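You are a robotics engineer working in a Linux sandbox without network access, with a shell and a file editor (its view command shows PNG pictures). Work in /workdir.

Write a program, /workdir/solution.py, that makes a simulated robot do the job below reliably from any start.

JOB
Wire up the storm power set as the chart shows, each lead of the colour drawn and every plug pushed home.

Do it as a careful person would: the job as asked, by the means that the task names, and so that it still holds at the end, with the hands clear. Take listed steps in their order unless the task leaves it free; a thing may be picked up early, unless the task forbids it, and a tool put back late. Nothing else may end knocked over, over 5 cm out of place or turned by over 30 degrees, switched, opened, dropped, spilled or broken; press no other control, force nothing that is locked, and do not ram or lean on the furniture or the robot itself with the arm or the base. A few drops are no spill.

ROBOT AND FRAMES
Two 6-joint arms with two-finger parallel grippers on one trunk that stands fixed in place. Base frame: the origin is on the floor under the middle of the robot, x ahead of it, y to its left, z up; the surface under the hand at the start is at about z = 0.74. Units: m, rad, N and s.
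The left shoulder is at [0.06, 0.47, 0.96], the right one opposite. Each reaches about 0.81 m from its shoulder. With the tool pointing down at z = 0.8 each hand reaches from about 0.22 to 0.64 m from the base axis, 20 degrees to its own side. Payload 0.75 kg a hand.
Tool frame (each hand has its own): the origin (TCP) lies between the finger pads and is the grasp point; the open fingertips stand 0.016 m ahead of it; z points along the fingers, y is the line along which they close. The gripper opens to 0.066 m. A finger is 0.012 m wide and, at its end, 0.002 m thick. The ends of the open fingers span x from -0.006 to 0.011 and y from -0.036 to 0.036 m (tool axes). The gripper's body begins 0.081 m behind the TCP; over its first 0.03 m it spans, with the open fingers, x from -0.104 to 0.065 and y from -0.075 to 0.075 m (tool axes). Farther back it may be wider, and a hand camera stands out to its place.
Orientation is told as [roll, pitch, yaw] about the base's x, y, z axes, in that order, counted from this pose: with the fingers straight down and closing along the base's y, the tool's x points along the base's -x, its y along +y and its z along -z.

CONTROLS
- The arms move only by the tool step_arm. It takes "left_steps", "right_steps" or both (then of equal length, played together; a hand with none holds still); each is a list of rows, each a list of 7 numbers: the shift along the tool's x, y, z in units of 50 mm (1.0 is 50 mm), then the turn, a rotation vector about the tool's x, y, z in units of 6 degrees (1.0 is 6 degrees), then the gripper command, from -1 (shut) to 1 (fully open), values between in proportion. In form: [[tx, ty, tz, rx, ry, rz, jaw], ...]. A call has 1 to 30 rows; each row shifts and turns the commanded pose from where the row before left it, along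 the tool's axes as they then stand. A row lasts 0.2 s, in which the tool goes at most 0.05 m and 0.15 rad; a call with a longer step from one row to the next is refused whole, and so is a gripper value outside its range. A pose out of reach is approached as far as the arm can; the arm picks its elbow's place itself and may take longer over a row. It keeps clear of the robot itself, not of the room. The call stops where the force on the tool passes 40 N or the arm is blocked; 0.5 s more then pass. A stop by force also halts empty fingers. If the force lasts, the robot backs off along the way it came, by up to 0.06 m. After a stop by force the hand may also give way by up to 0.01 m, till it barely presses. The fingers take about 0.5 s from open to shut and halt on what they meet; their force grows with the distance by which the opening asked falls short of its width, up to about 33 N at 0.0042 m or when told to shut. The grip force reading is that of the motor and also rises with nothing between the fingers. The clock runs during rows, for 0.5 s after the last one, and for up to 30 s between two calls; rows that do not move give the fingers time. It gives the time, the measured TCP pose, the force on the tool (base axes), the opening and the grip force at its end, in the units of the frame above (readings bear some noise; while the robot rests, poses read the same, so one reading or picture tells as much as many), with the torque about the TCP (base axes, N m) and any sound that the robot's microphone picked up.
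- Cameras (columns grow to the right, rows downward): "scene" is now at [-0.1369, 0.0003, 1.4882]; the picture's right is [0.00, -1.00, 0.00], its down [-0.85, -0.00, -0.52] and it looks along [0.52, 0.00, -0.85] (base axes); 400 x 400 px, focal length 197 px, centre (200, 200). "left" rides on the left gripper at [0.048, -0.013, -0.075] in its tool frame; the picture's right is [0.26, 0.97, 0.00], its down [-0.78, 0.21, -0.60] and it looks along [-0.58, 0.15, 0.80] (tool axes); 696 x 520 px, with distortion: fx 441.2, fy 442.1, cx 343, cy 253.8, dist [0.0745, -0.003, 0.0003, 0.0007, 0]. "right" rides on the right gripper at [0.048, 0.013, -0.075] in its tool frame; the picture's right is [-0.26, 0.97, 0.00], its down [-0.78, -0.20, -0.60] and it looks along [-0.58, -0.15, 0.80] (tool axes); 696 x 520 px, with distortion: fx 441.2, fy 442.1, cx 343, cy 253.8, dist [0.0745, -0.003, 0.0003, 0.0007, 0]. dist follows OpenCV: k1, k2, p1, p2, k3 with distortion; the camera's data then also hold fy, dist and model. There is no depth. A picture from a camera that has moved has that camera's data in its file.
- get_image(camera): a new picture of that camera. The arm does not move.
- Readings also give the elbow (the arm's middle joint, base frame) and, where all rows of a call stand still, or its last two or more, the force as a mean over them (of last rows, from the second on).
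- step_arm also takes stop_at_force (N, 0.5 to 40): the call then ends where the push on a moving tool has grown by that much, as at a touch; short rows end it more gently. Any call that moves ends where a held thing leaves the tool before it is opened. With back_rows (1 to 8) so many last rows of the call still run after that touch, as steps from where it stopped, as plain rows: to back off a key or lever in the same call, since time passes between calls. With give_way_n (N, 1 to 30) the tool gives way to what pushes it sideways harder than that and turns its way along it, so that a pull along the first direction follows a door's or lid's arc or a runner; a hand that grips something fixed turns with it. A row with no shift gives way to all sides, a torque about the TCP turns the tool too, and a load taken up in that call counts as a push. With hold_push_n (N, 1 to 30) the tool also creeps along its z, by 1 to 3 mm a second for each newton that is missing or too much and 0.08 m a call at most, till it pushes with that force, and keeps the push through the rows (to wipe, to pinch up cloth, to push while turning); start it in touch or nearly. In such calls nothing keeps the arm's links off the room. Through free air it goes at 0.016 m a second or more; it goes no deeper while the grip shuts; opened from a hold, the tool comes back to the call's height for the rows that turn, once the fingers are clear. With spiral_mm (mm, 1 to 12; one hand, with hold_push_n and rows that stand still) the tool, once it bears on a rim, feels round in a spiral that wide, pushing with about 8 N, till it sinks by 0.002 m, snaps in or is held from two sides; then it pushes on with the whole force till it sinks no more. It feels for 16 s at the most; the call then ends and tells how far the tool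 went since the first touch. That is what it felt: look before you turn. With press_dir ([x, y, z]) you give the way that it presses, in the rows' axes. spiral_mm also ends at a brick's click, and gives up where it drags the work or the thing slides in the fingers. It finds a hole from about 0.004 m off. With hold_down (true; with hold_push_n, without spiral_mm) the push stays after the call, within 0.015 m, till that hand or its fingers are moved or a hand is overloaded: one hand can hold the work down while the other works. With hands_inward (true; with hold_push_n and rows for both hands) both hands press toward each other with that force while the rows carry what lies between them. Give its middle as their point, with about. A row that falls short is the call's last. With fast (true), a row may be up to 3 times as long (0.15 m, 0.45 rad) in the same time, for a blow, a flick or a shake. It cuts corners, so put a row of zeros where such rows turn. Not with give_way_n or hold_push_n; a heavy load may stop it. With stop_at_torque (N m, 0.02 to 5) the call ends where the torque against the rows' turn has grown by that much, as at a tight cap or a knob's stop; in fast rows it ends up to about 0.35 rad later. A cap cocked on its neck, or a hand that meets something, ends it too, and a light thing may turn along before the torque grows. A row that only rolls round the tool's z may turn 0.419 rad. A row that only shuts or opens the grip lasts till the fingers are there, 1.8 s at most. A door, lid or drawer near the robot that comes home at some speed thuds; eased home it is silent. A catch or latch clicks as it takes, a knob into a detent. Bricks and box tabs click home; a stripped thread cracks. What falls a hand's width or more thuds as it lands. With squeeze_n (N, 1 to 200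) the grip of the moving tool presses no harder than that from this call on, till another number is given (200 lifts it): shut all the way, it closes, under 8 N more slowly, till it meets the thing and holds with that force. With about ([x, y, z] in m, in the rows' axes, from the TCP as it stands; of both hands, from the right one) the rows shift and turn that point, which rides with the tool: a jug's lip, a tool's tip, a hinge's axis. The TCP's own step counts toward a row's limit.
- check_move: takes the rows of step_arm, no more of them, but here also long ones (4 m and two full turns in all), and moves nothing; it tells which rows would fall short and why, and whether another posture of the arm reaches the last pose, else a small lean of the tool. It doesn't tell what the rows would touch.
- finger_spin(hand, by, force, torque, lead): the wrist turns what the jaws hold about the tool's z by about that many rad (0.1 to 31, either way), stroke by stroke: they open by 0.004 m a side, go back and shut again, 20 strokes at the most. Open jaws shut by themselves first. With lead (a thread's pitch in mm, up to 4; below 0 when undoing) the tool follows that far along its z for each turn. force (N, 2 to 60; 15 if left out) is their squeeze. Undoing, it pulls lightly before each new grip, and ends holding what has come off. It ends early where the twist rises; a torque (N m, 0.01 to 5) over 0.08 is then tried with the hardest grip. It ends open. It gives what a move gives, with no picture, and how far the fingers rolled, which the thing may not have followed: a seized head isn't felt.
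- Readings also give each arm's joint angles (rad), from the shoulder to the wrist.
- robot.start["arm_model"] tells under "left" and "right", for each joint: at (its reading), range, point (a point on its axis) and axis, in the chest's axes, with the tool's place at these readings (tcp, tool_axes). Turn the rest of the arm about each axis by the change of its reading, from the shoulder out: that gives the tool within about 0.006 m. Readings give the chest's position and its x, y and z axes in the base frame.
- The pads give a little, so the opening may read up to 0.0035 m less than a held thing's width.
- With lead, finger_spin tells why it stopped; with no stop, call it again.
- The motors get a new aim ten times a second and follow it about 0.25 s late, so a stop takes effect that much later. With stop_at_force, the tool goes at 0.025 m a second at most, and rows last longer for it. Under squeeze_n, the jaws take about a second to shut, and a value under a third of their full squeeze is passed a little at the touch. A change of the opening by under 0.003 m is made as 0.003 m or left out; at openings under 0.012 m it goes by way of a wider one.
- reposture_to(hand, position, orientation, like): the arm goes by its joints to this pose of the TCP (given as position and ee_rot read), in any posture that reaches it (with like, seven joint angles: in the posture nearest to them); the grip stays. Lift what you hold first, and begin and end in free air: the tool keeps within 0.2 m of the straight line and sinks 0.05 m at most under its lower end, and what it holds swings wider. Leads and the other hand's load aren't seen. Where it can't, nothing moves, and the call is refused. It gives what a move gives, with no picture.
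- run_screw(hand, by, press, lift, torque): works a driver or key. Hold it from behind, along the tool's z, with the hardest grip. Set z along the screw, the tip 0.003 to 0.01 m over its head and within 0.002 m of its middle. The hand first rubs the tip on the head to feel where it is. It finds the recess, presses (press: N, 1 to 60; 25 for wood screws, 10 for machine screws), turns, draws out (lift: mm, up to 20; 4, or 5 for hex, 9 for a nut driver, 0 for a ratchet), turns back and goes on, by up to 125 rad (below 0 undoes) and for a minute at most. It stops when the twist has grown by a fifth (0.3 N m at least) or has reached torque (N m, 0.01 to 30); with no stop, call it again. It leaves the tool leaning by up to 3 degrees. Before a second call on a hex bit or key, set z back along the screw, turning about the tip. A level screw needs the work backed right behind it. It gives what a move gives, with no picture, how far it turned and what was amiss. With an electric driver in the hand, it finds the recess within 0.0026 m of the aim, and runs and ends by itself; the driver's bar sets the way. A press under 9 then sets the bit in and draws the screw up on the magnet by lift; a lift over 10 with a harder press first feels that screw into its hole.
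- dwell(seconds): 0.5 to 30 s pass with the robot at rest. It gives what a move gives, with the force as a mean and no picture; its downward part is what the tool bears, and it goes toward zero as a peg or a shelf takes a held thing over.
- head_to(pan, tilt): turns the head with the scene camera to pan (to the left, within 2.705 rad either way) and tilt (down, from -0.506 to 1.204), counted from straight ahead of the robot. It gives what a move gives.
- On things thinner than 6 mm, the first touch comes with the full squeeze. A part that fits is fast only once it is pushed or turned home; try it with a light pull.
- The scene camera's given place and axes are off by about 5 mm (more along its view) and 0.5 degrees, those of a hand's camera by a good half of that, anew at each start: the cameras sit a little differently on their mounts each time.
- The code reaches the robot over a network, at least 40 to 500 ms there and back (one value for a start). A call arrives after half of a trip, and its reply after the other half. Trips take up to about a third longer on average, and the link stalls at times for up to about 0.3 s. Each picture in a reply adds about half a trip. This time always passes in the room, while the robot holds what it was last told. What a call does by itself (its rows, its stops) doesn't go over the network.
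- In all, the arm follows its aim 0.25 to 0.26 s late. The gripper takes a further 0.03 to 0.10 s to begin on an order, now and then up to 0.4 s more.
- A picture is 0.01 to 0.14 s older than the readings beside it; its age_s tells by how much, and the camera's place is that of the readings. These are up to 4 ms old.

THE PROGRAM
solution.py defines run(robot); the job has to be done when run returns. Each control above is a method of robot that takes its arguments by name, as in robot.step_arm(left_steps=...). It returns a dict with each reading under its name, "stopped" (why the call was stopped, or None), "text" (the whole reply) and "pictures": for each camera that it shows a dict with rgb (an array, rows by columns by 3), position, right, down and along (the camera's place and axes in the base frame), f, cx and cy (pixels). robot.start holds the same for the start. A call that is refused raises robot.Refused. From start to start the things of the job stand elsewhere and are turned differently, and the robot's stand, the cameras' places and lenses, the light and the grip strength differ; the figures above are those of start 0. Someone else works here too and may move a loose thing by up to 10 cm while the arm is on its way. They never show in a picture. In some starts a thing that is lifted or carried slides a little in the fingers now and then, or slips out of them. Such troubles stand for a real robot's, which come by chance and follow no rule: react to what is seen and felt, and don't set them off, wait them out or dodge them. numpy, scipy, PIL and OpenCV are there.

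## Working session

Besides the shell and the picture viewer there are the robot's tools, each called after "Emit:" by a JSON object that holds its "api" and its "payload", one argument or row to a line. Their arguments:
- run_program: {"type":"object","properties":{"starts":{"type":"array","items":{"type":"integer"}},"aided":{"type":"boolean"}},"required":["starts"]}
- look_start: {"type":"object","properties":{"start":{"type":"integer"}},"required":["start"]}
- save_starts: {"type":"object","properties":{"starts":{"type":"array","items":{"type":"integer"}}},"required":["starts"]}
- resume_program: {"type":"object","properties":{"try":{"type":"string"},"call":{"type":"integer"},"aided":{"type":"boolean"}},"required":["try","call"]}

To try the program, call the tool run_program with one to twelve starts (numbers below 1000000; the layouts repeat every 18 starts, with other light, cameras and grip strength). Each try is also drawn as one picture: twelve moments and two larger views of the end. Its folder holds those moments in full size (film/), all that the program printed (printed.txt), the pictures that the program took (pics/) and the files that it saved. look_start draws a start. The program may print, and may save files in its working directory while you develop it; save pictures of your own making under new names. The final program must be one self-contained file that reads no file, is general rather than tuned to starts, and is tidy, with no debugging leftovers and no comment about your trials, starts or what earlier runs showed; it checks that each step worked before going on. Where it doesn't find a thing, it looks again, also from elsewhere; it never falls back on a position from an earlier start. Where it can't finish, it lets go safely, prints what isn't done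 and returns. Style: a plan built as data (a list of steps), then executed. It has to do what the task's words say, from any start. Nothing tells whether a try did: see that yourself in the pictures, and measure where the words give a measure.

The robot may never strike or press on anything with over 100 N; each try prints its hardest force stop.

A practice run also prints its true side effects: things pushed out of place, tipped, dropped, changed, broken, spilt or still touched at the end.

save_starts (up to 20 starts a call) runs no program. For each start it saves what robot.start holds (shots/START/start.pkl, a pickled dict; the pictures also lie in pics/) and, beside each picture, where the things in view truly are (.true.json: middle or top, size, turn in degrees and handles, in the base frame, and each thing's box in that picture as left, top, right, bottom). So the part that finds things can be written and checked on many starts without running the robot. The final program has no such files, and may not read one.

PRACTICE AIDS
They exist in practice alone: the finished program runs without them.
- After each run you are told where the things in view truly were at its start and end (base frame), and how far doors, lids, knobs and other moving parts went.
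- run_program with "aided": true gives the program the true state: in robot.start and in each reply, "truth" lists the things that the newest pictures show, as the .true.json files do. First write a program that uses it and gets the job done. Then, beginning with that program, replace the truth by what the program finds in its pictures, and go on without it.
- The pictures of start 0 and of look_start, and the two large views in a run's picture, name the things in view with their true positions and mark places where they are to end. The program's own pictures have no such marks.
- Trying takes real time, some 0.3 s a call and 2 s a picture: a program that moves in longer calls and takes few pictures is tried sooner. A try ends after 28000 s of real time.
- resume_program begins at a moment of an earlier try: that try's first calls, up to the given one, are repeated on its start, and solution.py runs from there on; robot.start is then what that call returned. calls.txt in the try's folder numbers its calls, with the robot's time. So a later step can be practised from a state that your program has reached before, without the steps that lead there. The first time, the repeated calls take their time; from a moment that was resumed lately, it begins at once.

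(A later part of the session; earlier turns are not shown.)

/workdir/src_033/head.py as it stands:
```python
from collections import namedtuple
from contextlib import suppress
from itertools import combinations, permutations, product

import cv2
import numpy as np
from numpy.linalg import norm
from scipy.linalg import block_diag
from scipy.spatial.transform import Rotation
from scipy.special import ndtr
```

```bash
cd /workdir; cat src/h_fetch.py
```

```text
# ---------------------------------------------------------------- finding, picking up and laying down

class Finder(Planner):
    """Keeps track of the loose plugs, and of the places where taking one has failed."""

    def __init__(self, robot):
        super().__init__(robot)
        self.loose, self.last_seen = [], {}
        self.failures, self.at_work = [], np.zeros(3)

    def open_ends(self, lead):
        return [name for name in lead.ends if name not in self.plugged]

    def span(self, lead, point):
        """How far the point is from the lead's end that is plugged in."""
        return max([norm(point - self.cal.socket(end)[:3, 3]) for end in lead.ends if end in self.plugged], default=0)

    def socket_for(self, lead, kind, wish):
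        """The lead's open socket that takes this kind of plug; the wished one if that does."""
        names = [name for name in self.open_ends(lead) if SOCKETS[name].kind == kind]
        return names[0] if names and wish not in names else wish

    def owner(self, plug):
        """The lead of the plug's colour; of two, the one on whose side it lies, and rather an unfinished one."""
        y = self.in_row(middle(plug))[1]
        return max((lead for lead in LEADS if lead.colour == plug.colour),
                   key=lambda lead: y * lead.side + 0.24 * bool(self.open_ends(lead)))

    def failures_at(self, plug):
        return sum(norm(point - middle(plug)) < 0.02 for point in self.failures)

    def merit(self, plug):
        return plug.score - 0.07 * self.failures_at(plug)

    def plugs_of(self, lead):
        own = [plug for plug in self.loose if self.owner(plug) == lead and self.span(lead, middle(plug)) < LEAD_SPAN + 0.1]
        return sorted(own, key=self.merit, reverse=True)[:len(self.open_ends(lead))]

    def remember(self, plugs):
        """Add the plugs to the known ones, keeping the better of two sightings of the same."""
        for plug in plugs:
            same = [p for p in self.loose if p.colour == plug.colour and norm(middle(p) - middle(plug)) < 0.02]
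            if all(p.score < plug.score for p in same):
                self.forget(plug.colour, middle(plug), 0.02)
                self.loose.append(plug)
            if plug.score > 0.75:
                self.last_seen[self.owner(plug)] = middle(plug)

    def forget(self, colour, centre, reach):
        self.loose = [p for p in self.loose if p.colour != colour or norm(middle(p) - centre) > reach]

    def nearer_hand(self, y):
        return self.hands["left" if y + self.cal.row()[1, 3] > 0 else "right"]

    def overview(self, hand, y, colours, turn=0.0):
        """Look down on the table near y along the row, and note the plugs of these colours. Gives the picture."""
        for x, height in ((-0.27, 0.19), (-0.22, 0.19), (-0.17, 0.17), (-0.2, 0.13)):
            goal = self.cal.row() @ tool_pose([x, y, height - SOCKET_HEIGHT], -0.05, turn)
            if self.joints(hand, goal) is not None and self.clearance(goal, hand.FULL) > 0.02:
                hand.opening = hand.FULL
                self.travel(self.use(hand.name), goal)
                view = self.look(hand)
                self.sight_sockets(view, set(SOCKETS) - self.plugged, 0.015)
                for colour in colours:
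                    found = find_plugs(view, colour, self.table_grid())
                    note("found", colour=colour, plugs=[tuple(p) for p in found])  #D
                    self.remember(found)
                return view
        return None

    def survey(self, name):
        hand = self.hands[name]
        for y in (-0.06, 0.11, 0.28, 0.45):
            self.overview(hand, y * hand.side, KINDS_OF)

    def search(self, lead):
        """Look for a loose plug of the lead, from near its last known place outward."""
        self.at_work = self.last_seen.get(lead, self.cal.socket(lead.ends[1])[:3, 3])
        for turn in (0, 0.7, -0.7):
            for away in (0, 0.15, -0.15, 0.3, -0.3):
                y = np.clip(self.in_row(self.at_work)[1] + away, -0.5, 0.5)
                self.overview(self.nearer_hand(y), y, [lead.colour], turn)
                say("search", lead.ends, turn, away, ["%.2f" % self.merit(p) for p in self.plugs_of(lead)])  #D
                if any(self.merit(plug) > (0.62 if turn == 0 else 0.5) for plug in self.plugs_of(lead)):
                    return
        if not self.plugs_of(lead):
            raise Stuck(f"no loose {lead.colour} plug in sight")

    def cover(self, lead, plug):
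        """How far the plug lies inside the bow that the lead makes once it is plugged in."""
        x, y, _ = self.in_row(middle(plug))
        a, b = (SOCKETS[name].y for name in lead.ends)
        return np.clip(1.2 - np.hypot(x / (0.29 - 0.45 * abs(a - b)), (2 * y - a - b) / (abs(a - b) + 0.06)), 0, 0.4)

    def lead_order(self):
        """The order in which the finished leads come to lie least on the plugs of the others."""
        plugs = {lead: self.plugs_of(lead) for lead in LEADS}
        covers = {(a, b): sum(self.cover(a, plug) for plug in plugs[b]) for a, b in permutations(LEADS, 2)}
        return min(permutations(LEADS), key=lambda order: sum(covers[pair] for pair in combinations(order, 2)))


class Fetcher(Finder):
    """Gets a loose plug into a hand, or back onto the table."""

    def choose(self, lead):
        """The lead's plug to go on with, and its socket. The outer socket is served first and, unless that
        is much harder, with the plug nearer the devices, so that the lead doesn't cross itself."""
        if not any(self.merit(plug) > 0.6 for plug in self.plugs_of(lead)):
            self.search(lead)
        plugs, names = self.plugs_of(lead), self.open_ends(lead)[::-1]
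        plugs = [plug for plug in plugs if plug.score > plugs[0].score - 0.2]
        plugs.sort(key=lambda plug: -self.in_row(middle(plug))[0])
        holds = {name: self.holds(name) for name in names}

        def rated(order):
            pairs = [(plug, self.socket_for(lead, plug.kind, name)) for plug, name in zip(plugs, order)]
            return [(min(self.direct_grasp(plug.T, SOCKETS[name].kind, holds[name], 4)[0], 4), plug, name)
                    for plug, name in pairs]

        straight, crossed = rated(names), rated(names[::-1])
        pairs = crossed[::-1] if sum(o[0] for o in crossed) + 1.5 < sum(o[0] for o in straight) else straight
        say("choose", [("%.2f %.1f" % (p.score, c), p.kind, (self.in_row(middle(p))[:2] * 1e3).round(), n) for c, p, n in pairs])  #D
        plug = min((option[1] for option in pairs), key=self.failures_at)
        return plug, self.socket_for(lead, plug.kind, names[0])

    def places_for(self, lead, plug, name=None):
        """Free places for laying the plug down, with their costs, the best first. If a socket is named,
        places from which the plug can be taken for that one, even if its lead swings it aside."""
        others = np.reshape([middle(p) for p in self.loose if norm(middle(p) - middle(plug)) > 0.012], (-1, 3))
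        options = []
        for place in grid([-0.11, -0.15, -0.19], np.arange(-0.44, 0.45, 0.04), [HALF_HEIGHT - SOCKET_HEIGHT]).reshape(-1, 3):
            point = carry(self.cal.row(), place)
            if self.span(lead, point) < LEAD_SPAN and place[1] * lead.side >= 0.05 * abs(lead.side):
                cost = 60 * max(0.06 - norm(others - point, axis=1).min(initial=1), 0) + 4 * norm(point - middle(plug))
                options += [(cost + 0.5 * abs(turn), lying_at(point, heading(plug.T) + turn))
                            for turn in (0, 0.5, -0.5, 1, -1, 1.7, -1.7, 2.5, -2.5)]
        options.sort(key=lambda option: option[0])
        if name is None:
            return options[:200]
        holds = self.holds(name)
        grasps = {hand: Grasp(hand, tilt, 0, 0) for cost, hand, tilt in holds[::-1] if cost < holds[0][0] + 1.5}.values()
        swings = [np.eye(4)] + [pose([0.025, 0, 0], turned(yaw=yaw)) for yaw in (0.6, -0.6)]
        rated, best = [], np.inf
        for cost, T in options:
            for weight, swing in zip((2, 0.4, 0.4), swings):
                if cost < best + 1.2:
                    cost += weight * min([self.grasp_cost(grasp, T @ swing, plug.kind) for grasp in grasps] + [3])
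            if cost < best + 1.2:
                best = min(best, cost)
                rated.append((cost, T))
        return sorted(((cost - best, T) for cost, T in rated), key=lambda option: option[0])[:40]

    def grasp_for(self, lead, plug, name):
        """A grasp that serves to plug the plug in, or, if that is too awkward, to lay it down better."""
        holds = self.holds(name)
        if not holds:
            raise Trouble(f"no hand reaches {name}")
        cost, grasp = self.direct_grasp(plug.T, plug.kind, holds)
        detour = holds[0][0] + RELAY_COST[plug.kind]
        if cost > detour:
            more, relay = self.relay_grasp(plug.T, plug.kind, self.places_for(lead, plug, name))
            say("direct %.2f relay %.2f" % (cost, detour + more))  #D
            grasp = relay if detour + more < cost else grasp
        if grasp is None:
            raise Stuck(f"the {plug.colour} plug lies out of reach")
        return grasp

    def hemmed_in(self, plug):
        """Whether the plug lies under others that are plugged in, or has withstood two tries where it lies."""
        (x, y, _), failures = self.in_row(middle(plug)), self.failures_at(plug)
        under = x > -0.042 and any(abs(y - SOCKETS[name].y) < 0.025 for name in self.plugged)
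        return failures % 4 == 2 or under and failures == 0

    def close_in(self, lead, plug, name, felt):
        """Bring a hand over the plug and measure it from there. Gives the grasp, the plug, its socket and the picture."""
        grasp = None
        for _ in range(5):
            plug = plug._replace(kind=SOCKETS[name].kind)
            self.at_work = self.last_seen[lead] = middle(plug)
            if self.hemmed_in(plug):
                raise Stuck(f"the {plug.colour} plug is hemmed in")
            grasp = grasp or self.grasp_for(lead, plug, name)
            hand = self.use(grasp.hand.name)
            hand.opening = hand.FULL
            self.travel(hand, lying_flat(plug.T) @ grip_pose(*grasp[1:]) @ HOVER)
            view = self.look(hand)
            found = find_plugs(view, plug.colour, self.table_grid(middle(plug), 0.1), [plug])
            note("found", colour=plug.colour, plugs=[tuple(p) for p in found], wanted=tuple(plug))  #D
            self.forget(plug.colour, middle(plug), 0.03)
            self.remember(found)
            found = [p for p in found if self.owner(p) == lead]
            if not found:
                raise Trouble(f"the {plug.colour} plug isn't where it was")
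            seen = min(found, key=lambda p: norm(middle(p) - middle(plug)) - 0.1 * p.score)
            moved, turn = norm(middle(seen) - middle(plug)), abs(wrap(heading(seen.T) - heading(plug.T)))
            socket = name if felt and moved < 0.03 else self.socket_for(lead, seen.kind, name)
            say("near", hand.name, np.round(grasp[1:], 2), seen.kind, "%.2f moved %.0f turn %.2f" % (seen.score, moved * 1e3, turn), self.in_row(middle(seen)) * 1e3, np.degrees(heading(seen.T)).round())  #D
            if socket == name and moved < 0.015 and turn < 0.25 and self.grasp_cost(grasp, seen.T, plug.kind) < np.inf:
                return grasp, seen._replace(kind=plug.kind), name, view
            grasp, plug, name = None, seen, socket
        raise Trouble(f"the {plug.colour} plug doesn't keep its place")

    def on_table(self, T):
        """The pose of a plug that lies flat at the place of T."""
        return shifted(lying_flat(T), [0, 0, self.cal.table() + HALF_HEIGHT - carry(T, BODY_MIDDLE)[2]])

    def lower(self, hand, goal, opening=None):
        """Come down on a pose along the fingers. The first stages teach the joints' lag; after them,
        just above a plug's height, the fingers may be set to an opening."""
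        for back, learn in ((0.036, 0.8), (0.025, 0.6), (0.017, 0.5)):
            self.shift(hand, goal @ pose([0, 0, -back]), learn)
        if opening:
            hand.grip(opening)
        self.shift(hand, goal, 0, pace=0.13)
        say("  lower", gap(self.tool(hand), goal)[:3] * 1e3, hand.force)  #D

    def landing(self, grasp, plug, taken):
        """How far along a crowded plug the fingers best come down; after failures there, the next best."""
        options = [(crowding(taken, plug, along, 0.005) + 2 * crowding(taken, plug, along, 0) + 1500 * abs(along), along)
                   for along in np.arange(-3, 4) * 0.008
                   if along == 0 or self.grasp_cost(grasp, plug.T @ pose([along, 0, 0]), plug.kind) < np.inf]
        say("  landings", [(round(a * 1e3), round(c)) for c, a in options])  #D
        return sorted(options)[self.failures_at(plug) // 2 % len(options)][1]

    def work_in(self, grasp, plug, goal, taken, along):
        """Get the fingers round a crowded plug. They come down shut, so that no lead gets between them, part
        just over the plug, go down beside it with as much room as the leads leave and comb along it to their place."""
        hand = grasp.hand
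        width = 2 * KINDS[plug.kind].half_width + 0.012 * abs(np.sin(grasp.turn)) + 0.008 * abs(np.sin(grasp.lean))
        start = shifted(goal, along * lying_flat(plug.T)[:3, 0])
        room = min((0.005, 0.0085, 0.012), key=lambda room: crowding(taken, plug, along, room / 2 + 0.003) - 2500 * room)
        say("  room", room)  #D
        hand.grip(0.002)
        self.lower(hand, start, width + room)
        on_top = self.tool(hand)[2, 3] > start[2, 3] + 0.006 + 0.005 * abs(grasp.lean)
        if on_top or along and room == 0.005:
            hand.grip(width + room + (0.009 if on_top else 0.0035))
        for T in [start] * int(on_top) + [goal] * bool(along):
            self.shift(hand, T, 0, pace=0.3)

    def square_up(self, grasp, plug):
        """Close anew on a plug that lies on an edge, leaning so that the fingers meet its faces. Gives the grasp."""
        hand, options = grasp.hand, [grasp._replace(lean=grasp.lean + lean) for lean in (0.5, -0.5)]
        cost, askew = cheapest(*((self.grasp_cost(option, plug.T, plug.kind), option) for option in options))
        if cost == np.inf:
            return grasp
        hand.grip(0.023)
        self.shift(hand, self.on_table(plug.T) @ grip_pose(*askew[1:]), 0)
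        hand.grip(hand.LIGHT, squeeze_n=10)
        say("squared %.1f" % (hand.width * 1e3), askew.lean)  #D
        return askew

    def drag(self, grasp, plug, taken):
        """Pull whatever the fingers have closed on to the plug's freer side, so that it comes to lie anew."""
        free = -1 if np.sum(taken * AROUND[..., 1] * (norm(AROUND, axis=-1) < 0.03)) > 0 else 1
        for side, lean in product((free, -free), (0.3, -0.3, 0)):
            T, askew = self.on_table(plug.T) @ pose([-0.01, 0.025 * side, 0]), grasp._replace(lean=grasp.lean + lean)
            if self.grasp_cost(askew, T, plug.kind) < np.inf:
                self.remember([plug._replace(T=T)])
                self.at_work = carry(T, BODY_MIDDLE)
                return self.shift(grasp.hand, shifted(T @ grip_pose(*askew[1:]), [0, 0, 0.003]), 0)
        self.remember([plug])

    def pick(self, grasp, plug, view):
        """Grip the lying plug and lift it, from under a lead if one lies on its front. Its width in the
        fingers tells its kind."""
        hand, taken = grasp.hand, clutter(view, plug)
        goal = self.on_table(plug.T) @ grip_pose(*grasp[1:])
        crowded = crowding(taken, plug, 0, 0.012) + crowding(taken, plug, 0.016, 0.005) > 15 or self.failures_at(plug) > 0
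        along = self.landing(grasp, plug, taken) if crowded else 0
        say("  crowded", crowded, along, crowding(taken, plug, 0, 0.012), crowding(taken, plug, 0.016, 0.005))  #D
        if crowded:
            self.work_in(grasp, plug, goal, taken, along)
        else:
            hand.grip(opening_for(plug.kind))
            self.lower(hand, goal)
        say("down", gap(self.tool(hand), goal) * 1e3, hand.force)  #D
        hand.grip(hand.LIGHT, squeeze_n=10)
        say("gentle %.1f" % (hand.width * 1e3), hand.reply[hand.name + "_finger_force"])  #D
        if hand.width > 2 * KINDS[plug.kind].half_width + 0.0005:
            self.shift(hand, goal @ pose([0, 0, -0.006]), 0)
            say("lifted %.1f" % (hand.width * 1e3))  #D
        if 0.016 < hand.width < 0.019:
            grasp = self.square_up(grasp, plug)
            goal = self.on_table(plug.T) @ grip_pose(*grasp[1:])
        if hand.width < 0.0175:
            hand.grip(hand.TIGHT, squeeze_n=200)
        kinds = [kind for kind in KINDS_OF[plug.colour] if -0.0027 < hand.width - 2 * KINDS[kind].half_width < 0.0003]
        say("width %.1f" % (hand.width * 1e3), kinds, hand.reply[hand.name + "_finger_force"])  #D
        self.forget(plug.colour, middle(plug), 0.015)
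        if not kinds:
            self.look(hand)  #D
            if hand.holds_plug():
                self.drag(grasp, plug, taken)
            raise Trouble(f"the fingers didn't close on the {plug.colour} plug alone")
        hand.grasp = grasp._replace(turn=np.pi * round(grasp.turn / np.pi))
        hand.held = plug._replace(kind=kinds[0], T=inverse(grip_pose(grasp.tilt, 0, hand.grasp.turn)))
        drawn = shifted(goal, [0, 0, 0.005] - 0.025 * lying_flat(plug.T)[:3, 0])
        if along <= 0 and crowding(taken, plug, along + 0.018, 0.003) > 15 and self.strain(hand, [drawn, drawn @ HOVER], hand.width) < np.inf:
            say("  draw back")  #D
            goal = drawn
            self.shift(hand, goal, 0)
        self.shift(hand, goal @ HOVER)
        self.check_grip(hand)

    def best_pull(self, lead, point, pieces):
        """The grasp, the piece of lead and the pull that best draw a plug from the point into the open,
        without straining the lead's other end."""
        options, best = [], (np.inf, None)
        for T, yaw in product(pieces, np.arange(12) * np.pi / 6):
            place, way = carry(T, BODY_MIDDLE), turned(yaw=yaw)[:, 0]
            end, apart = place + 0.09 * way, norm(place - point)
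            own_side = min(self.in_row([place, end])[:, 1] * lead.side) >= 0
            if own_side and self.span(lead, end) < self.span(lead, place) + 0.02:
                cost = 20 * abs(apart - 0.07) + 12 * abs(self.in_row(end + (point - place) / 2)[0] + 0.15)
                options.append((cost + 1 - way @ (place - point) / apart, T, end - place))
        for cost, T, pull in sorted(options, key=lambda option: option[0])[:400]:
            for grasp in (Grasp(hand, 0.1, 0, 0) for hand in self.hands.values() if cost < best[0]):
                more = sum(self.grasp_cost(grasp, shifted(T, by), "banana") for by in (0, pull))
                best = cheapest(best, (cost + more, (grasp, T, pull)))
        if best[1] is None:
            raise Trouble(f"no free piece of the {lead.colour} lead in sight")
        return best[1]

    def tug(self, lead, point):
        """Draw a plug that is stuck near the point into the open by its lead, held lightly so that it slides if it snags."""
        ys = np.clip(self.in_row(point)[1] + np.array([0, 0.1, -0.1]), -0.5, 0.5)
        views = filter(None, [self.overview(self.nearer_hand(y), y, []) for y in ys])
        pieces = [T for view in views for T in stretches(view, lead.colour, self.table_grid(point, 0.17))]
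        grasp, T, pull = self.best_pull(lead, point, pieces)
        say("tug", grasp.hand.name, self.in_row(point) * 1e3, self.in_row(carry(T, BODY_MIDDLE)) * 1e3, np.degrees(heading(T)).round(), pull * 1e3)  #D
        hand = self.use(grasp.hand.name)
        self.travel(hand, T @ grip_pose(*grasp[1:]) @ HOVER)
        pieces = stretches(self.look(hand), lead.colour, self.table_grid(carry(T, BODY_MIDDLE), 0.05))
        pieces = [piece for piece in pieces if self.grasp_cost(grasp, piece, "banana") < np.inf]
        T = min(pieces, key=lambda piece: norm(gap(piece, T) * [1, 1, 1, 0, 0, 0.03]), default=T)
        goal = T @ grip_pose(*grasp[1:])
        hand.grip(0.018)
        self.lower(hand, shifted(goal, [0, 0, -0.001]))
        hand.grip(0.002, squeeze_n=10)
        say("  cord", len(pieces), self.in_row(carry(T, BODY_MIDDLE)) * 1e3, np.degrees(heading(T)).round(), "%.1f" % (hand.width * 1e3), hand.reply[hand.name + "_finger_force"])  #D
        self.forget(lead.colour, point, 0.1)
        self.last_seen[lead] = point + pull
        for by in (0, pull):
            self.shift(hand, shifted(goal, by + np.array([0, 0, 0.008])), 0, pace=0.25)
        say("  tugged %.1f" % (hand.width * 1e3), hand.force)  #D
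        self.look(hand)  #D
        self.let_go(hand)

    @staticmethod
    def check_grip(hand):
        if not hand.holds_plug():
            raise Trouble(f"the {hand.held.colour} plug slipped out of the fingers")

    def lay_down(self, hand, lead, name=None, tip=0.0):
        """Lay the held plug on the table: if a socket is named, so that it can be taken for that one.
        With tip, the hand leans so far that the plug rolls onto its next face."""
        plug, T = hand.held._replace(T=self.tool(hand) @ hand.held.T, score=0.8), None
        for wish, leans in ((name, [tip] if tip else (0, 0.2, -0.2)), (None, (0, 0.2, -0.2, 0.4, -0.4))):
            if T is None:
                _, T, grasp = self.best_place(hand.grasp, plug.kind, self.places_for(lead, plug, wish), leans=leans)
        if T is None:
            raise Trouble(f"no place to lay the {lead.colour} plug down")
        say("lay down", self.in_row(carry(T, BODY_MIDDLE)) * 1e3, np.degrees(heading(T)).round(), grasp[1:])  #D
        goal, plug = T @ grip_pose(*grasp[1:]), plug._replace(T=T)
        self.travel(hand, goal @ HOVER)
        self.check_grip(hand)
        self.lower(hand, shifted(goal, [0, 0, 0.001]))
        self.let_go(hand)
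        self.remember([plug])
        return plug

    def let_go(self, hand):
        """Open a little and draw the fingers back."""
        hand.grasp = hand.held = None
        hand.grip(max(hand.opening, hand.width + 0.013, 0.025))
        self.withdraw(hand)

    def withdraw(self, hand):
        """Move the tool back along its fingers or else upward, as far as the arm allows."""
        now = self.tool(hand)
        for goal in (now @ HOVER, shifted(now, [0, 0, 0.07]), shifted(now, [0.02, 0, 0.05]), now @ pose([0, 0, -0.04])):
            if self.joints(hand, goal) is not None:
                return self.shift(hand, goal)
```

```bash
cd /workdir; cat src/i_insert.py src/j_review.py src/z_plan.py
```

```text
# ---------------------------------------------------------------- plugging in

HELD = [0.003, 0.003, 0.003, 0.02, 0.08, 0.02]

# The tip's way to the hole: depth, share of the miss that is learnt, whether to look; then the aims of the tries.
APPROACH = [(-0.042, 0.8, False), (-0.029, 0.6, True), (-0.017, 0.5, True), (-0.01, 0.4, False), (-0.004, 0.4, False)]
ASIDES = 0.001 * np.array([(0, 0.5), (0, 1.7), (0, -0.7), (-1.3, 0.5), (1.3, 0.5), (0, 0.5)])

# The pushes that take a plug home: force, and how far the hand bears to the left and upward meanwhile.
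PUSHES = [(10, 0, 0), (15, 0, 0), (19, 0, 0), (23, 0, 0), (26, 0, 0), (29, 0, 0), (26, 0, -0.0015),
          (26, 0, 0.0015), (26, 0.002, 0), (26, -0.002, 0), (32, 0, 0)]

# How a plug was brought to its socket: the grasp, the plug in the tool's axes, its roll and the socket as then seen.
Seat = namedtuple("Seat", "grasp held roll socket")


def tip_of(plug):
    return carry(plug.T, [KINDS[plug.kind].pin_length, 0, 0])


def fit_near(view, plug, starts):
    """The best fit of a held plug from several starting shifts; none is good whose top isn't bare."""
    steps, windows = (any_steps, (2, 1.5, 1, 0.7, 0.4)) if plug.colour == "white" else (colour_steps, (3, 2, 1.2, 0.7, 0.4))
    fits = [fit_plug(view, plug._replace(T=plug.T @ nudge(start)), HELD, windows, steps) for start in starts]
    fits = [fit._replace(score=fit.score * np.interp(bare_share(view, fit), (0, 0.8, 0.95), (0, 0.7, 1))) for fit in fits]
    return max(fits, key=lambda fit: fit.score)


class Wirer(Fetcher):
    """Puts held plugs into their sockets."""

    def __init__(self, robot):
        super().__init__(robot)
        self.seats, self.lead, self.wary = {}, None, True

    def see_held(self, hand):
        """Measure how the plug sits in the fingers; it must not have slid far, nor have a lead caught on it.
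        Gives the picture, with the plug and fingers masked."""
        view = self.look(hand)
        view.free[:] = 1
        guess = hand.held._replace(T=view.tool @ hand.held.T)
        fit = fit_near(view, guess, grid([-0.002, 0.002], [0], [-0.002, 0, 0.002], [0], [0], [0]).reshape(-1, 6))
        if fit.score < 0.65:
            starts = grid([-0.007, 0, 0.007], [0], [-0.004, 0, 0.004], [0], [-0.2, 0, 0.2], [0]).reshape(-1, 6)
            fit = max(fit, fit_near(view, guess, starts), key=lambda fit: fit.score)
        d = inverse(guess.T) @ fit.T  #D
        say("  held %.2f" % fit.score, (carry(d, [KINDS[fit.kind].pin_length, 0, 0]) - [KINDS[fit.kind].pin_length, 0, 0]) * 1e3, np.degrees(rotvec(d[:3, :3])), "w %.1f" % (hand.width * 1e3))  #D
        note("held", held=tuple(fit._replace(T=inverse(view.tool) @ fit.T)), guess=tuple(hand.held))  #D
        if fit.score < 0.58 and self.wary:
            raise Trouble(f"the {fit.colour} plug doesn't sit well in the fingers")
        if fit.score > 0.45:
            fit = fit._replace(T=inverse(view.tool) @ fit.T)
            along = fit.T[:3, 0] * [1, 0, 1] / norm(fit.T[[0, 2], 0])
            across = np.array([0, np.sign(fit.T[1, 1]), 0])
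            R = np.column_stack([along, across, cross(along, across)])
            hand.held = fit._replace(T=pose(tip_of(fit) - KINDS[fit.kind].pin_length * along, R))
        for finger in fingers(FINGER, hand.width):
            view.hide(carry(view.tool, finger + [0, hand.held.T[1, 3], 0]), 3)
        for part in PARTS[hand.held[:2]]:
            view.hide(carry(view.tool @ hand.held.T, part), 4)
        return view

    def see_socket(self, view, name, guess):
        """The socket's pose, with its place as this picture shows it, where it does."""
        for y, z in ((0, 0), (0, -3), (0, 3), (3, 0), (-3, 0), (0, -6), (0, 6)):
            fit = fit_socket(view, SOCKETS[name], guess @ pose([0, 0.001 * y, 0.001 * z]), [0.003] * 3 + [0.01] * 2)
            if fit: say("  socket %.2f" % fit[2], gap(fit[0], guess)[:3] * 1e3, np.sqrt(np.diag(fit[1])[:3]) * 1e3)  #D
            if fit and fit[2] > (0.9 if y or z else 0.8) and norm(gap(fit[0], guess)[:3]) < 0.009:
                return pose(fit[0][:3, 3], guess[:3, :3])
        return guess

    def tool_at(self, hand, socket, depth):
        """Tool pose at which the held plug's tip is that deep in the socket."""
        return socket @ pose([depth - KINDS[hand.held.kind].pin_length, 0, 0]) @ inverse(hand.held.T)

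    def tip_in(self, hand, socket):
        return carry(inverse(socket) @ self.tool(hand), tip_of(hand.held))

    def line_up(self, hand, name, roll, aside, stages):
        """Bring the tip before the hole in ever shorter steps that all go forward, since such steps
        stop most exactly. Gives the socket's pose, set aside by that much and rolled as the plug is."""
        socket, offset = self.cal.socket(name), pose([0, *aside], turned(roll))
        for depth, learn, look in stages:
            self.shift(hand, self.tool_at(hand, socket @ offset, depth), learn)
            self.check_grip(hand)
            if norm(self.tip_in(hand, socket @ offset)[1:]) > (0.016 if learn > 0.5 else 0.009):
                say("  at", depth * 1e3, self.tip_in(hand, socket) * 1e3, hand.force)  #D
                raise Trouble(f"the {hand.held.colour} plug is held back on its way to {name}")
            if look:
                socket = self.see_socket(self.see_held(hand), name, socket)
            say("  at", depth * 1e3, self.tip_in(hand, socket) * 1e3, hand.force)  #D
        if self.clearance(self.tool_at(hand, socket @ offset, KINDS[hand.held.kind].pin_length), hand.width, name) < 0.002:
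            raise Trouble(f"the {hand.held.colour} plug has shifted too far in the fingers")
        note("lined", name=name, socket=socket, held=tuple(hand.held), roll=roll, aside=aside, tip=self.tip_in(hand, socket))  #D
        return socket @ offset

    def push(self, hand, socket, depth, force):
        """Aim the tip at that depth and push along the hole with that force besides. Gives the depth reached."""
        q = self.cal.joints(hand.name, self.tool_at(hand, socket, depth))
        hand.press(q, force * socket[:3, 0], self.tool(hand)[:3, :3] @ tip_of(hand.held))
        say("  push", force, self.tip_in(hand, socket) * 1e3, np.degrees(rotvec((inverse(socket) @ self.tool(hand) @ hand.held.T)[:3, :3])), hand.force, hand.snapped)  #D
        note("push", depth=depth, force=force, tip=self.tip_in(hand, socket), f=hand.force)  #D
        return self.tip_in(hand, socket)[0]

    def feel_in(self, hand, socket):
        """Ease the tip into the hole as far as the catch, so lightly that a miss doesn't turn the plug in the fingers."""
        catch, depth, force = min(KINDS[hand.held.kind].pin_length - 0.0055, 0.008), self.tip_in(hand, socket)[0], 2
        while depth < catch and force < np.interp(depth, (0.001, 0.003), (9, 18)):
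            last, depth = depth, self.push(hand, socket, max(depth + (0.0015 if depth < 0.003 else 0.004), 0), force)
            force += 3 * (depth < last + 0.001)
        return depth >= catch

    def push_home(self, hand, socket):
        """Push the plug along the hole as it lies in it, ever harder, until it snaps in or the fingers slide on it."""
        length, tip = KINDS[hand.held.kind].pin_length, self.tip_in(hand, socket)
        socket, depth = socket @ pose(tip * [0, 0.7, 0.7]), max(tip[0], length - 0.005)
        with suppress(Trouble):
            for force, *aside in PUSHES:
                if not hand.snapped and depth < length + 0.006:
                    depth = self.push(hand, socket @ pose([0, *aside]), depth + 0.001, force)
        if not hand.snapped: self.look(hand); note("pushed", socket=socket, held=tuple(hand.held), snapped=hand.snapped)  #D

    def pull_back(self, hand, socket):
        """Draw the held plug out of the socket; the pop that this may give means no harm."""
        pops = hand.pops
        for _ in range(2):
            if self.tip_in(hand, socket)[0] > -0.015:
                self.shift(hand, self.tool_at(hand, socket, -0.028), 0)
        hand.pops = pops

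    def leave(self, hand, name, socket):
        """Take the push off a plug that is home, and let go of it."""
        self.plugged.add(name)
        home = self.tool_at(hand, socket, KINDS[hand.held.kind].pin_length)
        hand.grasp = hand.held = None
        hand.ease(self.cal.joints(hand.name, home))
        self.let_go(hand)
        say("  in", name)  #D

    def insert(self, hand, name, roll, stages=APPROACH):
        """Plug in the plug that is held before the socket; on a miss aim a little aside. If it jams twice, give up this grasp."""
        jams = 0
        for aside in ASIDES:
            socket, hand.snapped, stages = self.line_up(hand, name, roll, aside, stages), False, APPROACH[2:]
            self.seats[name] = Seat(hand.grasp, hand.held, roll, socket)
            say("  enter", self.tip_in(hand, socket) * 1e3, aside)  #D
            if self.feel_in(hand, socket):
                self.push_home(hand, socket)
                jams += 1
            if hand.snapped:
                return self.leave(hand, name, socket)
            say("  MISSED", name)  #D
            self.pull_back(hand, socket)
            if jams == 2:
                break
        raise Trouble(f"the plug doesn't go into {name}")

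    def plug_in(self, lead, plug, name):
        """Put the plug into its socket, if need be by way of a better place on the table. It comes down
        well before the socket, clear of the leads beside that."""
        for relays in range(4):
            say("=====", name)  #D
            grasp, plug, name, view = self.close_in(lead, plug, name, felt=relays > 0)
            hand = grasp.hand
            self.pick(grasp, plug, view)
            name = self.socket_for(lead, hand.held.kind, name)
            on_side = hand.held.kind != SOCKETS[name].kind
            if hand.grasp.turn == 0 and grasp.tilt > 0.1 and not on_side:
                self.see_held(hand)
                cost, roll = self.best_roll(hand, hand.held.T, name)
                say("  for", name, "cost %.2f roll %.2f" % (cost, roll))  #D
                if cost < 2.5:
                    before = self.tool_at(hand, self.cal.socket(name) @ pose(R=turned(roll)), -0.055)
                    self.travel(hand, shifted(before, [0, 0, 0.04]))
                    return self.insert(hand, name, roll)
            plug = self.lay_down(hand, lead, name, tip=on_side * 0.75 * (-1) ** relays)
        raise Trouble(f"no grasp of the {lead.colour} plug serves for {name}")

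    def set_aside(self, hand):
        """Lay a plug that is still in the hand on the table, backing away from the sockets first."""
        if hand.held is not None:
            self.last_seen[self.lead] = carry(self.tool(hand), middle(hand.held))
            if hand.holds_plug():
                depth = self.in_row(carry(self.tool(hand), tip_of(hand.held)))[0]
                if depth > -0.03:
                    self.shift(hand, shifted(self.tool(hand), -(depth + 0.04) * self.cal.row()[:3, 0]), 0)
                self.lay_down(hand, self.lead)

    def recover(self):
        """After a mishap: get both hands empty and into free air."""
        for hand in self.hands.values():
            for _ in range(2):
                with suppress(Trouble):
                    self.set_aside(hand)
            with suppress(Trouble):
                if hand.opening <= hand.LIGHT or self.tool(hand)[2, 3] < self.cal.table() + 0.07:
                    self.let_go(hand)
            with suppress(Trouble):
                if hand.adrift:
                    self.park(hand)


# ---------------------------------------------------------------- checking the work

# What a look at a socket shows: how far its plug stands out, and how much that speaks against its being home.
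Finding = namedtuple("Finding", "out doubt")
PATIENCE = 4000
SEATED = [0.003, 0.0015, 0.0004, 0.3, 0.02, 0.08]


class Checker(Wirer):
    """Makes sure that the plugs are still home, since handling one lead may pull at another."""

    def __init__(self, robot):
        super().__init__(robot)
        self.grips_at_review, self.pressed = 0, set()

    def examine(self, view, name):
        """The finding for a socket in the picture; None if it is empty."""
        socket, guess, free = SOCKETS[name], self.cal.socket(name), view.free
        if spot_socket(view, socket, guess, 0.005)[1] > 0.89:
            return None
        for part in PARTS[socket.colour, socket.kind][:2]:
            view.hide(carry(guess, part), 6)
        rings = fit_socket(view, socket, guess, [0.001, 0.003, 0.003, 0.01, 0.01])
        home = pose(rings[0][:3, 3], guess[:3, :3]) if rings and rings[2] > 0.75 else guess
        view.free = free
        view.hide(carry(home, ring(0, 0.0125)), 1)
        starts = grid([0, -0.005, -0.01], [0], [0], [0], [0], [0, 0.2, -0.2]).reshape(-1, 6)
        fit = max((fit_plug(view, Plug(socket.colour, socket.kind, home @ nudge(start), 0), SEATED, (2, 1.5, 1, 0.7))
                   for start in starts), key=lambda fit: fit.score)
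        view.free, off = free, inverse(home) @ fit.T
        say("  examine", name, "%.2f x %.1f yaw %.0f" % (fit.score, off[0, 3] * 1e3, np.degrees(heading(off))))  #D
        if fit.score < 0.35:
            return Finding(0.0, 1.5)
        return Finding(max(-off[0, 3] - 0.001, 0), max(-off[0, 3] / 0.003, abs(heading(off)) / 0.18))

    def inspect(self):
        """Findings for all sockets that a plug has been brought to."""
        findings = dict.fromkeys(self.seats, Finding(0.0, 1.0))
        for y in (-0.385, -0.215, -0.06, 0.06, 0.215, 0.385):
            hand = self.hands["left" if y > 0 else "right"]
            names, goal = [name for name in self.seats if abs(SOCKETS[name].y - y) < 0.05], self.viewpoint(hand, y, 0.19, 0.9)
            if names and goal is not None:
                self.use(hand.name).opening = hand.FULL
                self.travel(hand, goal)
                view = self.look(hand)
                note("inspect")  #D
                findings.update({name: self.examine(view, name) for name in names})
        return findings

    def press_again(self, name, out, amiss):
        """Grip the plug in the socket as it was held, and push it. If it looks amiss and yet doesn't
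        snap, plug it in anew. Gives whether it snapped at the push."""
        grasp, held, roll, socket = self.seats[name]
        hand, goal = self.use(grasp.hand.name), socket @ pose([-out, 0, 0]) @ inverse(held.T)
        say("===== again", name, out, amiss)  #D
        self.lead, hand.opening = LEAD_OF[name], opening_for(held.kind)
        self.travel(hand, goal @ HOVER)
        self.lower(hand, goal)
        hand.grip(hand.LIGHT, squeeze_n=10)
        hand.grip(hand.TIGHT, squeeze_n=200)
        say("width %.1f" % (hand.width * 1e3))  #D
        self.plugged.discard(name)
        hand.grasp, hand.held, hand.snapped = grasp, held, False
        self.check_grip(hand)
        self.push_home(hand, socket)
        snapped = hand.snapped
        if snapped or not amiss:
            self.leave(hand, name, socket)
        else:
            self.pull_back(hand, socket)
            self.insert(hand, name, roll, APPROACH[1:])
        self.pressed.add(name)
        return snapped

    def review(self):
        """If anything was handled since the last review, look at all the sockets. Plugs that look amiss
        are pressed again; so are the others, until each pop that was heard is accounted for."""
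        hands = self.hands.values()
        if self.grips_at_review == sum(hand.grips for hand in hands):
            return
        findings = self.inspect()
        self.grips_at_review, pops = sum(hand.grips for hand in hands), sum(hand.pops for hand in hands)
        for hand in hands:
            hand.pops = 0
        for name in [name for name, finding in findings.items() if finding is None]:
            say("  EMPTY", name)  #D
            pops -= name in self.plugged
            self.plugged.discard(name)
            self.last_seen[LEAD_OF[name]] = self.seats.pop(name).socket[:3, 3]
        for name in sorted(self.seats, key=lambda name: -findings[name].doubt):
            amiss = name not in self.plugged or findings[name].doubt > 1 and name not in self.pressed
            if amiss or pops > 0:
                try:
                    pops -= self.press_again(name, findings[name].out, amiss)
                except Trouble:
                    say("TROUBLE", __import__("sys").exc_info()[1])  #D
                    self.recover()

    def connect(self, lead):
        """Plug in the open ends of the lead, trying anew after each mishap. A pop calls for a review at once."""
        mishaps = 0
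        while self.open_ends(lead):
            if max(hand.reply["clock"] for hand in self.hands.values()) > PATIENCE:
                raise Trouble("this is taking too long")
            self.lead, self.wary = lead, mishaps % 4 < 3
            try:
                self.plug_in(lead, *self.choose(lead))
            except Trouble as trouble:
                say("TROUBLE", trouble)  #D
                self.failures.append(self.at_work)
                mishaps += 1
                if mishaps == 8:
                    raise
                self.recover()
                if isinstance(trouble, Stuck):
                    with suppress(Trouble):
                        self.tug(lead, self.at_work)
                    self.recover()
            if any(hand.pops for hand in self.hands.values()):
                self.review()

    def stand_clear(self):
        self.recover()
        for hand in self.hands.values():
            hand.opening = hand.FULL
            self.park(hand)


# ---------------------------------------------------------------- the plan

SETTING_UP = [("find_devices",), ("calibrate", "left"), ("survey", "left"), ("calibrate", "right"), ("survey", "right")]
ROUNDS = 5


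def wiring(leads):
    """Later rounds only have work to do where the review finds a socket empty or a lead was left undone."""
    return ([("connect", lead) for lead in leads] + [("review",)]) * ROUNDS + [("stand_clear",)]


def attempt(worker, action, *arguments):
    """Carry out one step; if it fails, get the hands free. Gives whether it worked."""
    say("#####", action, arguments, max(h.reply["clock"] for h in worker.hands.values()))  #D
    try:
        getattr(worker, action)(*arguments)
        return True
    except Exception as trouble:
        say("FAILED", trouble if isinstance(trouble, Trouble) else __import__("traceback").format_exc())  #D
        print(f"Step {action} failed: {trouble}")
        with suppress(Exception):
            worker.recover()
        return False


def run(robot):
    robot = Tap(robot)  #D
    worker = Checker(robot)
    if any(all(attempt(worker, *step) for step in SETTING_UP) for _ in range(2)):
        for step in wiring(worker.lead_order()):
            attempt(worker, *step)
    missing = [name for name in SOCKETS if name not in worker.plugged]
    print(f"Not done: no plug is home in {', '.join(missing)}." if missing else "All twelve plugs are home.")
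    say("END", missing, max(h.reply["clock"] for h in worker.hands.values()))  #D
```

```bash
cd /workdir/dev; cat t88.py; cat lib.py; cat tap.py; cat e10.py; cat e11.py
```

```text
from lib import *
import re
for run in sys.argv[1:]:
    run=run.replace('s','_start'); T=tap(run); cal=getcal(T)
    lines=open(f'/workdir/runs/{run}/log.txt').read().split('\n')
    i=[k for k,l in enumerate(lines) if '##### connect' in l and 'white' in l][0]; a=int(lines[i][1:lines[i].index(']')])
    ev={}
    for l in lines[i:]:
        m=re.match(r'\[(\d+)\]\s+(in \S+|lay down.*|width \S+|for .*)',l)
        if m: ev.setdefault(int(m[1]),[]).append(re.sub(r'\s+',' ',m[2])[:50])
    print('==',run); last=None
    for e in T:
        if e['tag']=='call' and a<=e['n']<a+int(os.environ.get('N',100)):
            if e['n'] in ev: print('     ',e['n'],ev[e['n']])
            if e['m']=='get_image':
                W=[t for t in e['reply'].get('truth',[]) if 'white' in str(t.get('name',t)) and 'plug' in str(t.get('name',t))]
                if last is None and W: print(W[0]); last=''
                s=' | '.join('%s z%.1f %s'%((carry(inverse(cal.row()),t['middle'])[:2]*1e3).round(),t['middle'][2]*1e3-740,t.get('turn')) for t in W if t['middle'][2]<0.76)
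                if s and s!=last: print(e['n'],s); last=s
import pickle,time,glob,json,sys,os
os.environ['OPENBLAS_NUM_THREADS']='1'
for _f in ['/workdir/src/head.py']+sorted(glob.glob('/workdir/src/[a-y]_*.py')): exec(compile(open(_f).read(),_f,'exec'))
np.set_printoptions(precision=2,suppress=True,linewidth=170)
def start_of(n): return pickle.load(open(f'/workdir/shots/{n}/start.pkl','rb'))
def show(ims,cols=2,name='a',gamma=0.8):
    ims=[np.ascontiguousarray((255*(np.clip(i,0,255)/255.)**gamma).astype('uint8')) for i in ims]
    while len(ims)%cols: ims.append(ims[0]*0)
    cv2.imwrite(f'/workdir/v/{name}.png',np.vstack([np.hstack(ims[j:j+cols]) for j in range(0,len(ims),cols)])[:,:,::-1])
def tap(run):
    out=[]
    with open(f'/workdir/runs/{run}/tap.pkl','rb') as f:
        while True:
            try: out.append(pickle.load(f))
            except Exception: break
    files=sorted([f for f in glob.glob(f'/workdir/runs/{run}/pics/*.png') if not os.path.basename(f).startswith('000')],key=lambda f:int(os.path.basename(f).split('_')[0]))
    F=dict(zip([e['n'] for e in out if e['tag']=='call' and e['m']=='get_image'],files))
    for e in out: e['file']=F.get(e['n'])
    return out
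def getview(run,e):
    v=View.__new__(View); v.__dict__.update(e['view']); v.n=e['n']; v.likeness={}
    v.rgb=cv2.imread(e['file'])[:,:,::-1].astype('float32'); v.free=np.ones(v.rgb.shape[:2],'float32'); v.soft=cv2.GaussianBlur(v.rgb,(0,0),0.8)
    for f in fingers(FINGER,v.width): v.hide(carry(v.tool,f),3)
    return v
def cell(cal):
    c=Cell.__new__(Cell); c.cal=cal; c.greys={}; c.plugged=set(); return c
def getcal(T,upto=None):
    e=[e for e in T if e['tag']=='look']; cal=Calibration({h:Chain(T[0]['reply'],h) for h in('left','right')},e[0]['row'])
    cal.x=[e for e in T if e['tag'] in('look','sockets') and (upto is None or e['n']<=upto)][-1]['x']; return cal
def replace(v,cal): v.tool=cal.tool(v.hand,v.q); v.T=cal.camera(v.hand,v.q,v.mount); return v
def draw(im,v,p,col=(0,255,255),k=1,o=(0,0)):
    P,n,_=outline(v,p.T,PARTS[p[:2]])
    for u in ((v.project(carry(p.T,P))-o+.5)*k-.5).round().astype(int):
        if 0<=u[0]<im.shape[1] and 0<=u[1]<im.shape[0]: im[u[1],u[0]]=col
def crop(v,p,size=160,span=0.035,text=''):
    u=v.project(middle(p)); r=span*441/norm(middle(p)-v.T[:3,3]); k=size/(2*r); o=u-r
    im=cv2.warpAffine(v.rgb,np.array([[k,0,(.5-o[0])*k-.5],[0,k,(.5-o[1])*k-.5]]),(size,size),flags=cv2.INTER_CUBIC); draw(im,v,p,k=k,o=o)
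    im=im[::-1,::-1].copy(); cv2.putText(im,text,(1,11),0,.38,(255,255,0)); return im
def looks(run):
    T=tap(run); L={e['n']:e for e in T if e['tag']=='look'}; return T,L
def hcrop(v,p=None,size=(300,330),k=1.5,text='',extra=None):
    c=v.project(carry(v.tool,[-0.006,0,0.008])); o=c-np.array(size)/k/2
    im=cv2.warpAffine(v.rgb,np.array([[k,0,(.5-o[0])*k-.5],[0,k,(.5-o[1])*k-.5]]),size,flags=cv2.INTER_CUBIC)
    if p is not None: draw(im,v,p,k=k,o=o)
    if extra is not None:
        for u in ((v.project(extra)-o+.5)*k-.5).round().astype(int):
            if 0<=u[0]<im.shape[1] and 0<=u[1]<im.shape[0]: im[u[1],u[0]]=(255,0,255)
    im=im[::-1,::-1].copy(); cv2.putText(im,text,(1,11),0,.42,(255,255,0)); return im
def plot(rows,W=1500,H=150,name='a'):
    out=[]
    for series in rows:
        im=np.full((H,W,3),255,'uint8'); lo=min(np.nanmin(s) for s in series); hi=max(np.nanmax(s) for s in series)+1e-9
        Y=lambda y:int(H-6-(y-lo)/(hi-lo)*(H-12)); st=10**np.floor(np.log10(hi-lo)); st=st if (hi-lo)/st>3 else st/2
        for g in np.arange(np.ceil(lo/st)*st,hi,st): cv2.line(im,(30,Y(g)),(W,Y(g)),(215,215,215)); cv2.putText(im,'%g'%round(g,6),(0,Y(g)+4),0,.35,(0,0,0))
        for s,c in zip(series,[(200,0,0),(0,0,200),(0,150,0),(0,0,0),(200,0,200),(0,160,160)]):
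            P=np.array([[35+i*(W-40)/max(len(s)-1,1),Y(y)] for i,y in enumerate(s)]).astype('int32'); cv2.polylines(im,[P],False,c)
            for p in P: cv2.circle(im,tuple(map(int,p)),1,c,-1)
        im[-1]=0; out.append(im)
    cv2.imwrite(f'/workdir/v/{name}.png',np.vstack(out))
import pickle as _pk, time as _tm
_N=[0]
def _put(o):
    with open('tap.pkl','ab') as f: _pk.dump(o,f)
def note(tag,**k):
    if 'view' in k: k['view']={a:b for a,b in vars(k['view']).items() if a not in('rgb','soft','free','table','likeness')}
    _put(dict(tag=tag,n=_N[0],**k))
def say(*a):
    with open('log.txt','a') as f: print('[%d]'%_N[0],*a,file=f)
np.set_printoptions(precision=2,suppress=True,linewidth=200)
CAP=[1500]
class TimeUp(Exception): pass
class Tap:
    clock=0
    def __init__(s,r):
        s.r=r; s.start=r.start; s.Refused=r.Refused; s.truth=r.start.get('truth'); note('start',reply={k:v for k,v in r.start.items() if k!='pictures'})
    def __getattr__(s,m):
        def f(**k):
            if s.clock>CAP[0]: raise TimeUp()
            try: r=getattr(s.r,m)(**k)
            except s.Refused as e: say('REFUSED',m,e); raise
            s.clock=r.get('clock',s.clock); _N[0]+=1; s.truth=r.get('truth',s.truth)
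            note('call',m=m,k=k,reply={a:b for a,b in r.items() if a!='pictures'},cpu=_tm.process_time()); return r
        return f


import re as _re
FROM=('030_start126',462)
def run(robot):
    src,n=FROM; T=[]
    with open('/workdir/runs/%s/tap.pkl'%src,'rb') as f:
        while True:
            try: T.append(_pk.load(f))
            except Exception: break
    now=dict(robot.start); robot=Tap(robot); CAP[0]=now['clock']+200
    robot.start=dict(T[0]['reply']); w=Checker(robot)
    last={}
    for e in T:
        if e['tag']=='call' and e['n']<=n: last.update(e['reply'])
    last.update(now); last['heard']=None
    for h in w.hands.values():
        h.take(last); h.aim=h.aim_for(h.q,0); h.adrift=True
    w.cal=Calibration({k:h.chain for k,h in w.hands.items()},[e for e in T if e['tag']=='look'][-1]['row'])
    w.cal.x=[e for e in T if e['tag'] in('look','sockets') and e['n']<=n][-1]['x']; w.cal.add=lambda *a:None
    for l in open('/workdir/runs/%s/log.txt'%src):
        m=_re.match(r'\[(\d+)\]\s+in (.*)',l)
        if m and int(m[1])<=n: w.plugged.add(m[2].strip())
    w.last_seen[LEAD_OF['FAN']]=carry(w.cal.row(),[-0.036,0.096,-0.033])
    attempt(w,'recover')
    attempt(w,'connect',LEAD_OF['FAN'])
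import os as _os
_order=Finder.lead_order
def _hack(self):
    o=list(_order(self))
    if int(_os.getcwd().split('start')[-1]) in (162,198):
        g=LEAD_OF['FAN']; o.remove(g); o.insert(0,g)
    return o
Finder.lead_order=_hack
CAP[0]=1300
```

```bash
cd /workdir; python3 dev/sm.py 034; cat dev/lg.sh
```

```text
== 153 
  SUN-@132 [solar -] [SUN-]
  SUN+@255 [solar +] [SUN+]
  LAMP@351 lay [lamp] gone224 s1 [LAMP]
  BAT+@540 [battery +] [BAT+]
  BAT-@654 gone325 [battery -] s1 [BAT-]
  FAN@776 [fan] [FAN]
  REVIEW@912 
  END [] 915.7
== 155 
  SUN-@122 [solar -] gone72 s1 [SUN-]
  SUN+@262 nogrip119 [solar +] [SUN+]
  LAMP@416 miss208 [lamp] [LAMP]
  BAT+@541 [battery +] [BAT+]
  FAN@655 [fan] [FAN]
  BAT-@763 [battery -] [BAT-]
  REVIEW@914 
  END [] 918.6
== 158 
  SUN-@123 [solar -] gone75 s1 [SUN-]
  SUN+@267 [solar +] [SUN+]
  LAMP@376 lay [lamp] [LAMP]
  BAT+@543 [battery +] [BAT+]
  FAN@654 [fan] [FAN]
  BAT-@766 [battery -] [BAT-]
  REVIEW@909 
  END [] 914.5
== 159 
  SUN-@98 [solar -] [SUN-]
  SUN+@204 [solar +] [SUN+]
  LAMP@300 lay [lamp] gone228 s1 [LAMP]
  BAT+@467 lay [battery +] gone312 [BAT+]
  BAT-@613 [battery -] [BAT-]
  FAN@707 [fan] [FAN]
  REVIEW@830 
  END [] 834.9
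== 162 
  FAN@120 [fan] [FAN]
  SUN-@233 [solar -] gone135 s1 [SUN-]
  SUN+@356 [solar +] [SUN+]
  LAMP@456 lay nogrip265 lay nogrip298 [lamp] gone334 s2 lay lay lay lay NOGRASP412 lay lay lay lay NOGRASP484 lay lay lay lay NOGRASP561 lay gone581 s1 lay
  REVIEW@1300 
  END ['LAMP', 'BAT+', 'BAT-', 'battery +', 'battery -'] 1300.5
== 166 
  SUN-@120 [solar -] gone74 s1 [SUN-]
  SUN+@254 [solar +] [SUN+]
  LAMP@353 lay [lamp] gone223 s1 [LAMP]
  BAT+@531 [battery +] gone286 s1 [BAT+]
  FAN@649 [fan] gone351 s1 [FAN]
  BAT-@777 [battery -] [BAT-]
  REVIEW@921 
  END [] 926.0
== 167 
  BAT+@113 [battery +] [BAT+]
  BAT-@218 [battery -] [BAT-]
  FAN@319 [fan] [FAN]
  LAMP@422 [lamp] [LAMP]
  SUN-@533 [solar -] gone316 s1 [SUN-]
  SUN+@642 [solar +] [SUN+]
  REVIEW@773 
  END [] 776.6
== 174 
  SUN-@114 [solar -] [SUN-]
  SUN+@222 [solar +] [SUN+]
  LAMP@320 lay [lamp] gone220 s2 lay gone247 s1 nogrip265 s1 lay nogrip302 nogrip316 HEMMED318 TUG324 POP335 EMPTY lamp s1 [lamp] s3 miss416 [LAMP]
  BAT+@903 [battery +] gone463 s1 [BAT+]
  BAT-@1013 [battery -] [BAT-]
  FAN@1117 [fan] [FAN]
  REVIEW@1258 
  END [] 1263.0
== 175 
  SUN-@120 lay [solar -] [SUN-]
  SUN+@276 [solar +] [SUN+]
  LAMP@373 [lamp] [LAMP]
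  BAT+@485 [battery +] gone275 s1 [BAT+]
  FAN@593 [fan] [FAN]
  BAT-@696 [battery -] [BAT-]
  REVIEW@835 
  END [] 839.4
== 180 
  SUN-@121 [solar -] gone74 s1 [SUN-]
  SUN+@245 [solar +] [SUN+]
  LAMP@337 lay [lamp] gone227 s2 [LAMP]
  BAT+@524 lay [battery +] [BAT+]
  FAN@680 miss371 SHIFTED376 lay gone386 [fan] s4 [FAN]
  BAT-@869 [battery -] [BAT-]
  REVIEW@1013 
  END [] 1017.6
== 198 
  FAN@127 miss61 [fan] [FAN]
  SUN-@269 [solar -] [SUN-]
  SUN+@398 [solar +] [SUN+]
  LAMP@514 lay lay nogrip287 [lamp] nogrip336 s1 lay STOP374 s1 STOP390 gone396 s6 nogrip428 s6 nogrip463 HEMMED465 HEMMED465
  BAT+@1185 SHIFTED486 lay
  REVIEW@1300 
  END ['LAMP', 'BAT+', 'BAT-', 'battery +', 'battery -'] 1300.5
== 216 
  SUN-@124 [solar -] [SUN-]
  SUN+@232 [solar +] [SUN+]
  LAMP@322 lay [lamp] gone226 s2 [LAMP]
  BAT+@498 lay [battery +] [BAT+]
  FAN@650 [fan] gone388 s2 [FAN]
  BAT-@776 [battery -] [BAT-]
  REVIEW@909 
  END [] 912.9
#!/bin/bash
awk -F'[][]' -v a=${3:-0} -v b=${4:-99999} '$2>=a && $2<=b' /workdir/runs/$1_start$2/log.txt | tr -s ' ' | cut -c1-${W:-140}
```

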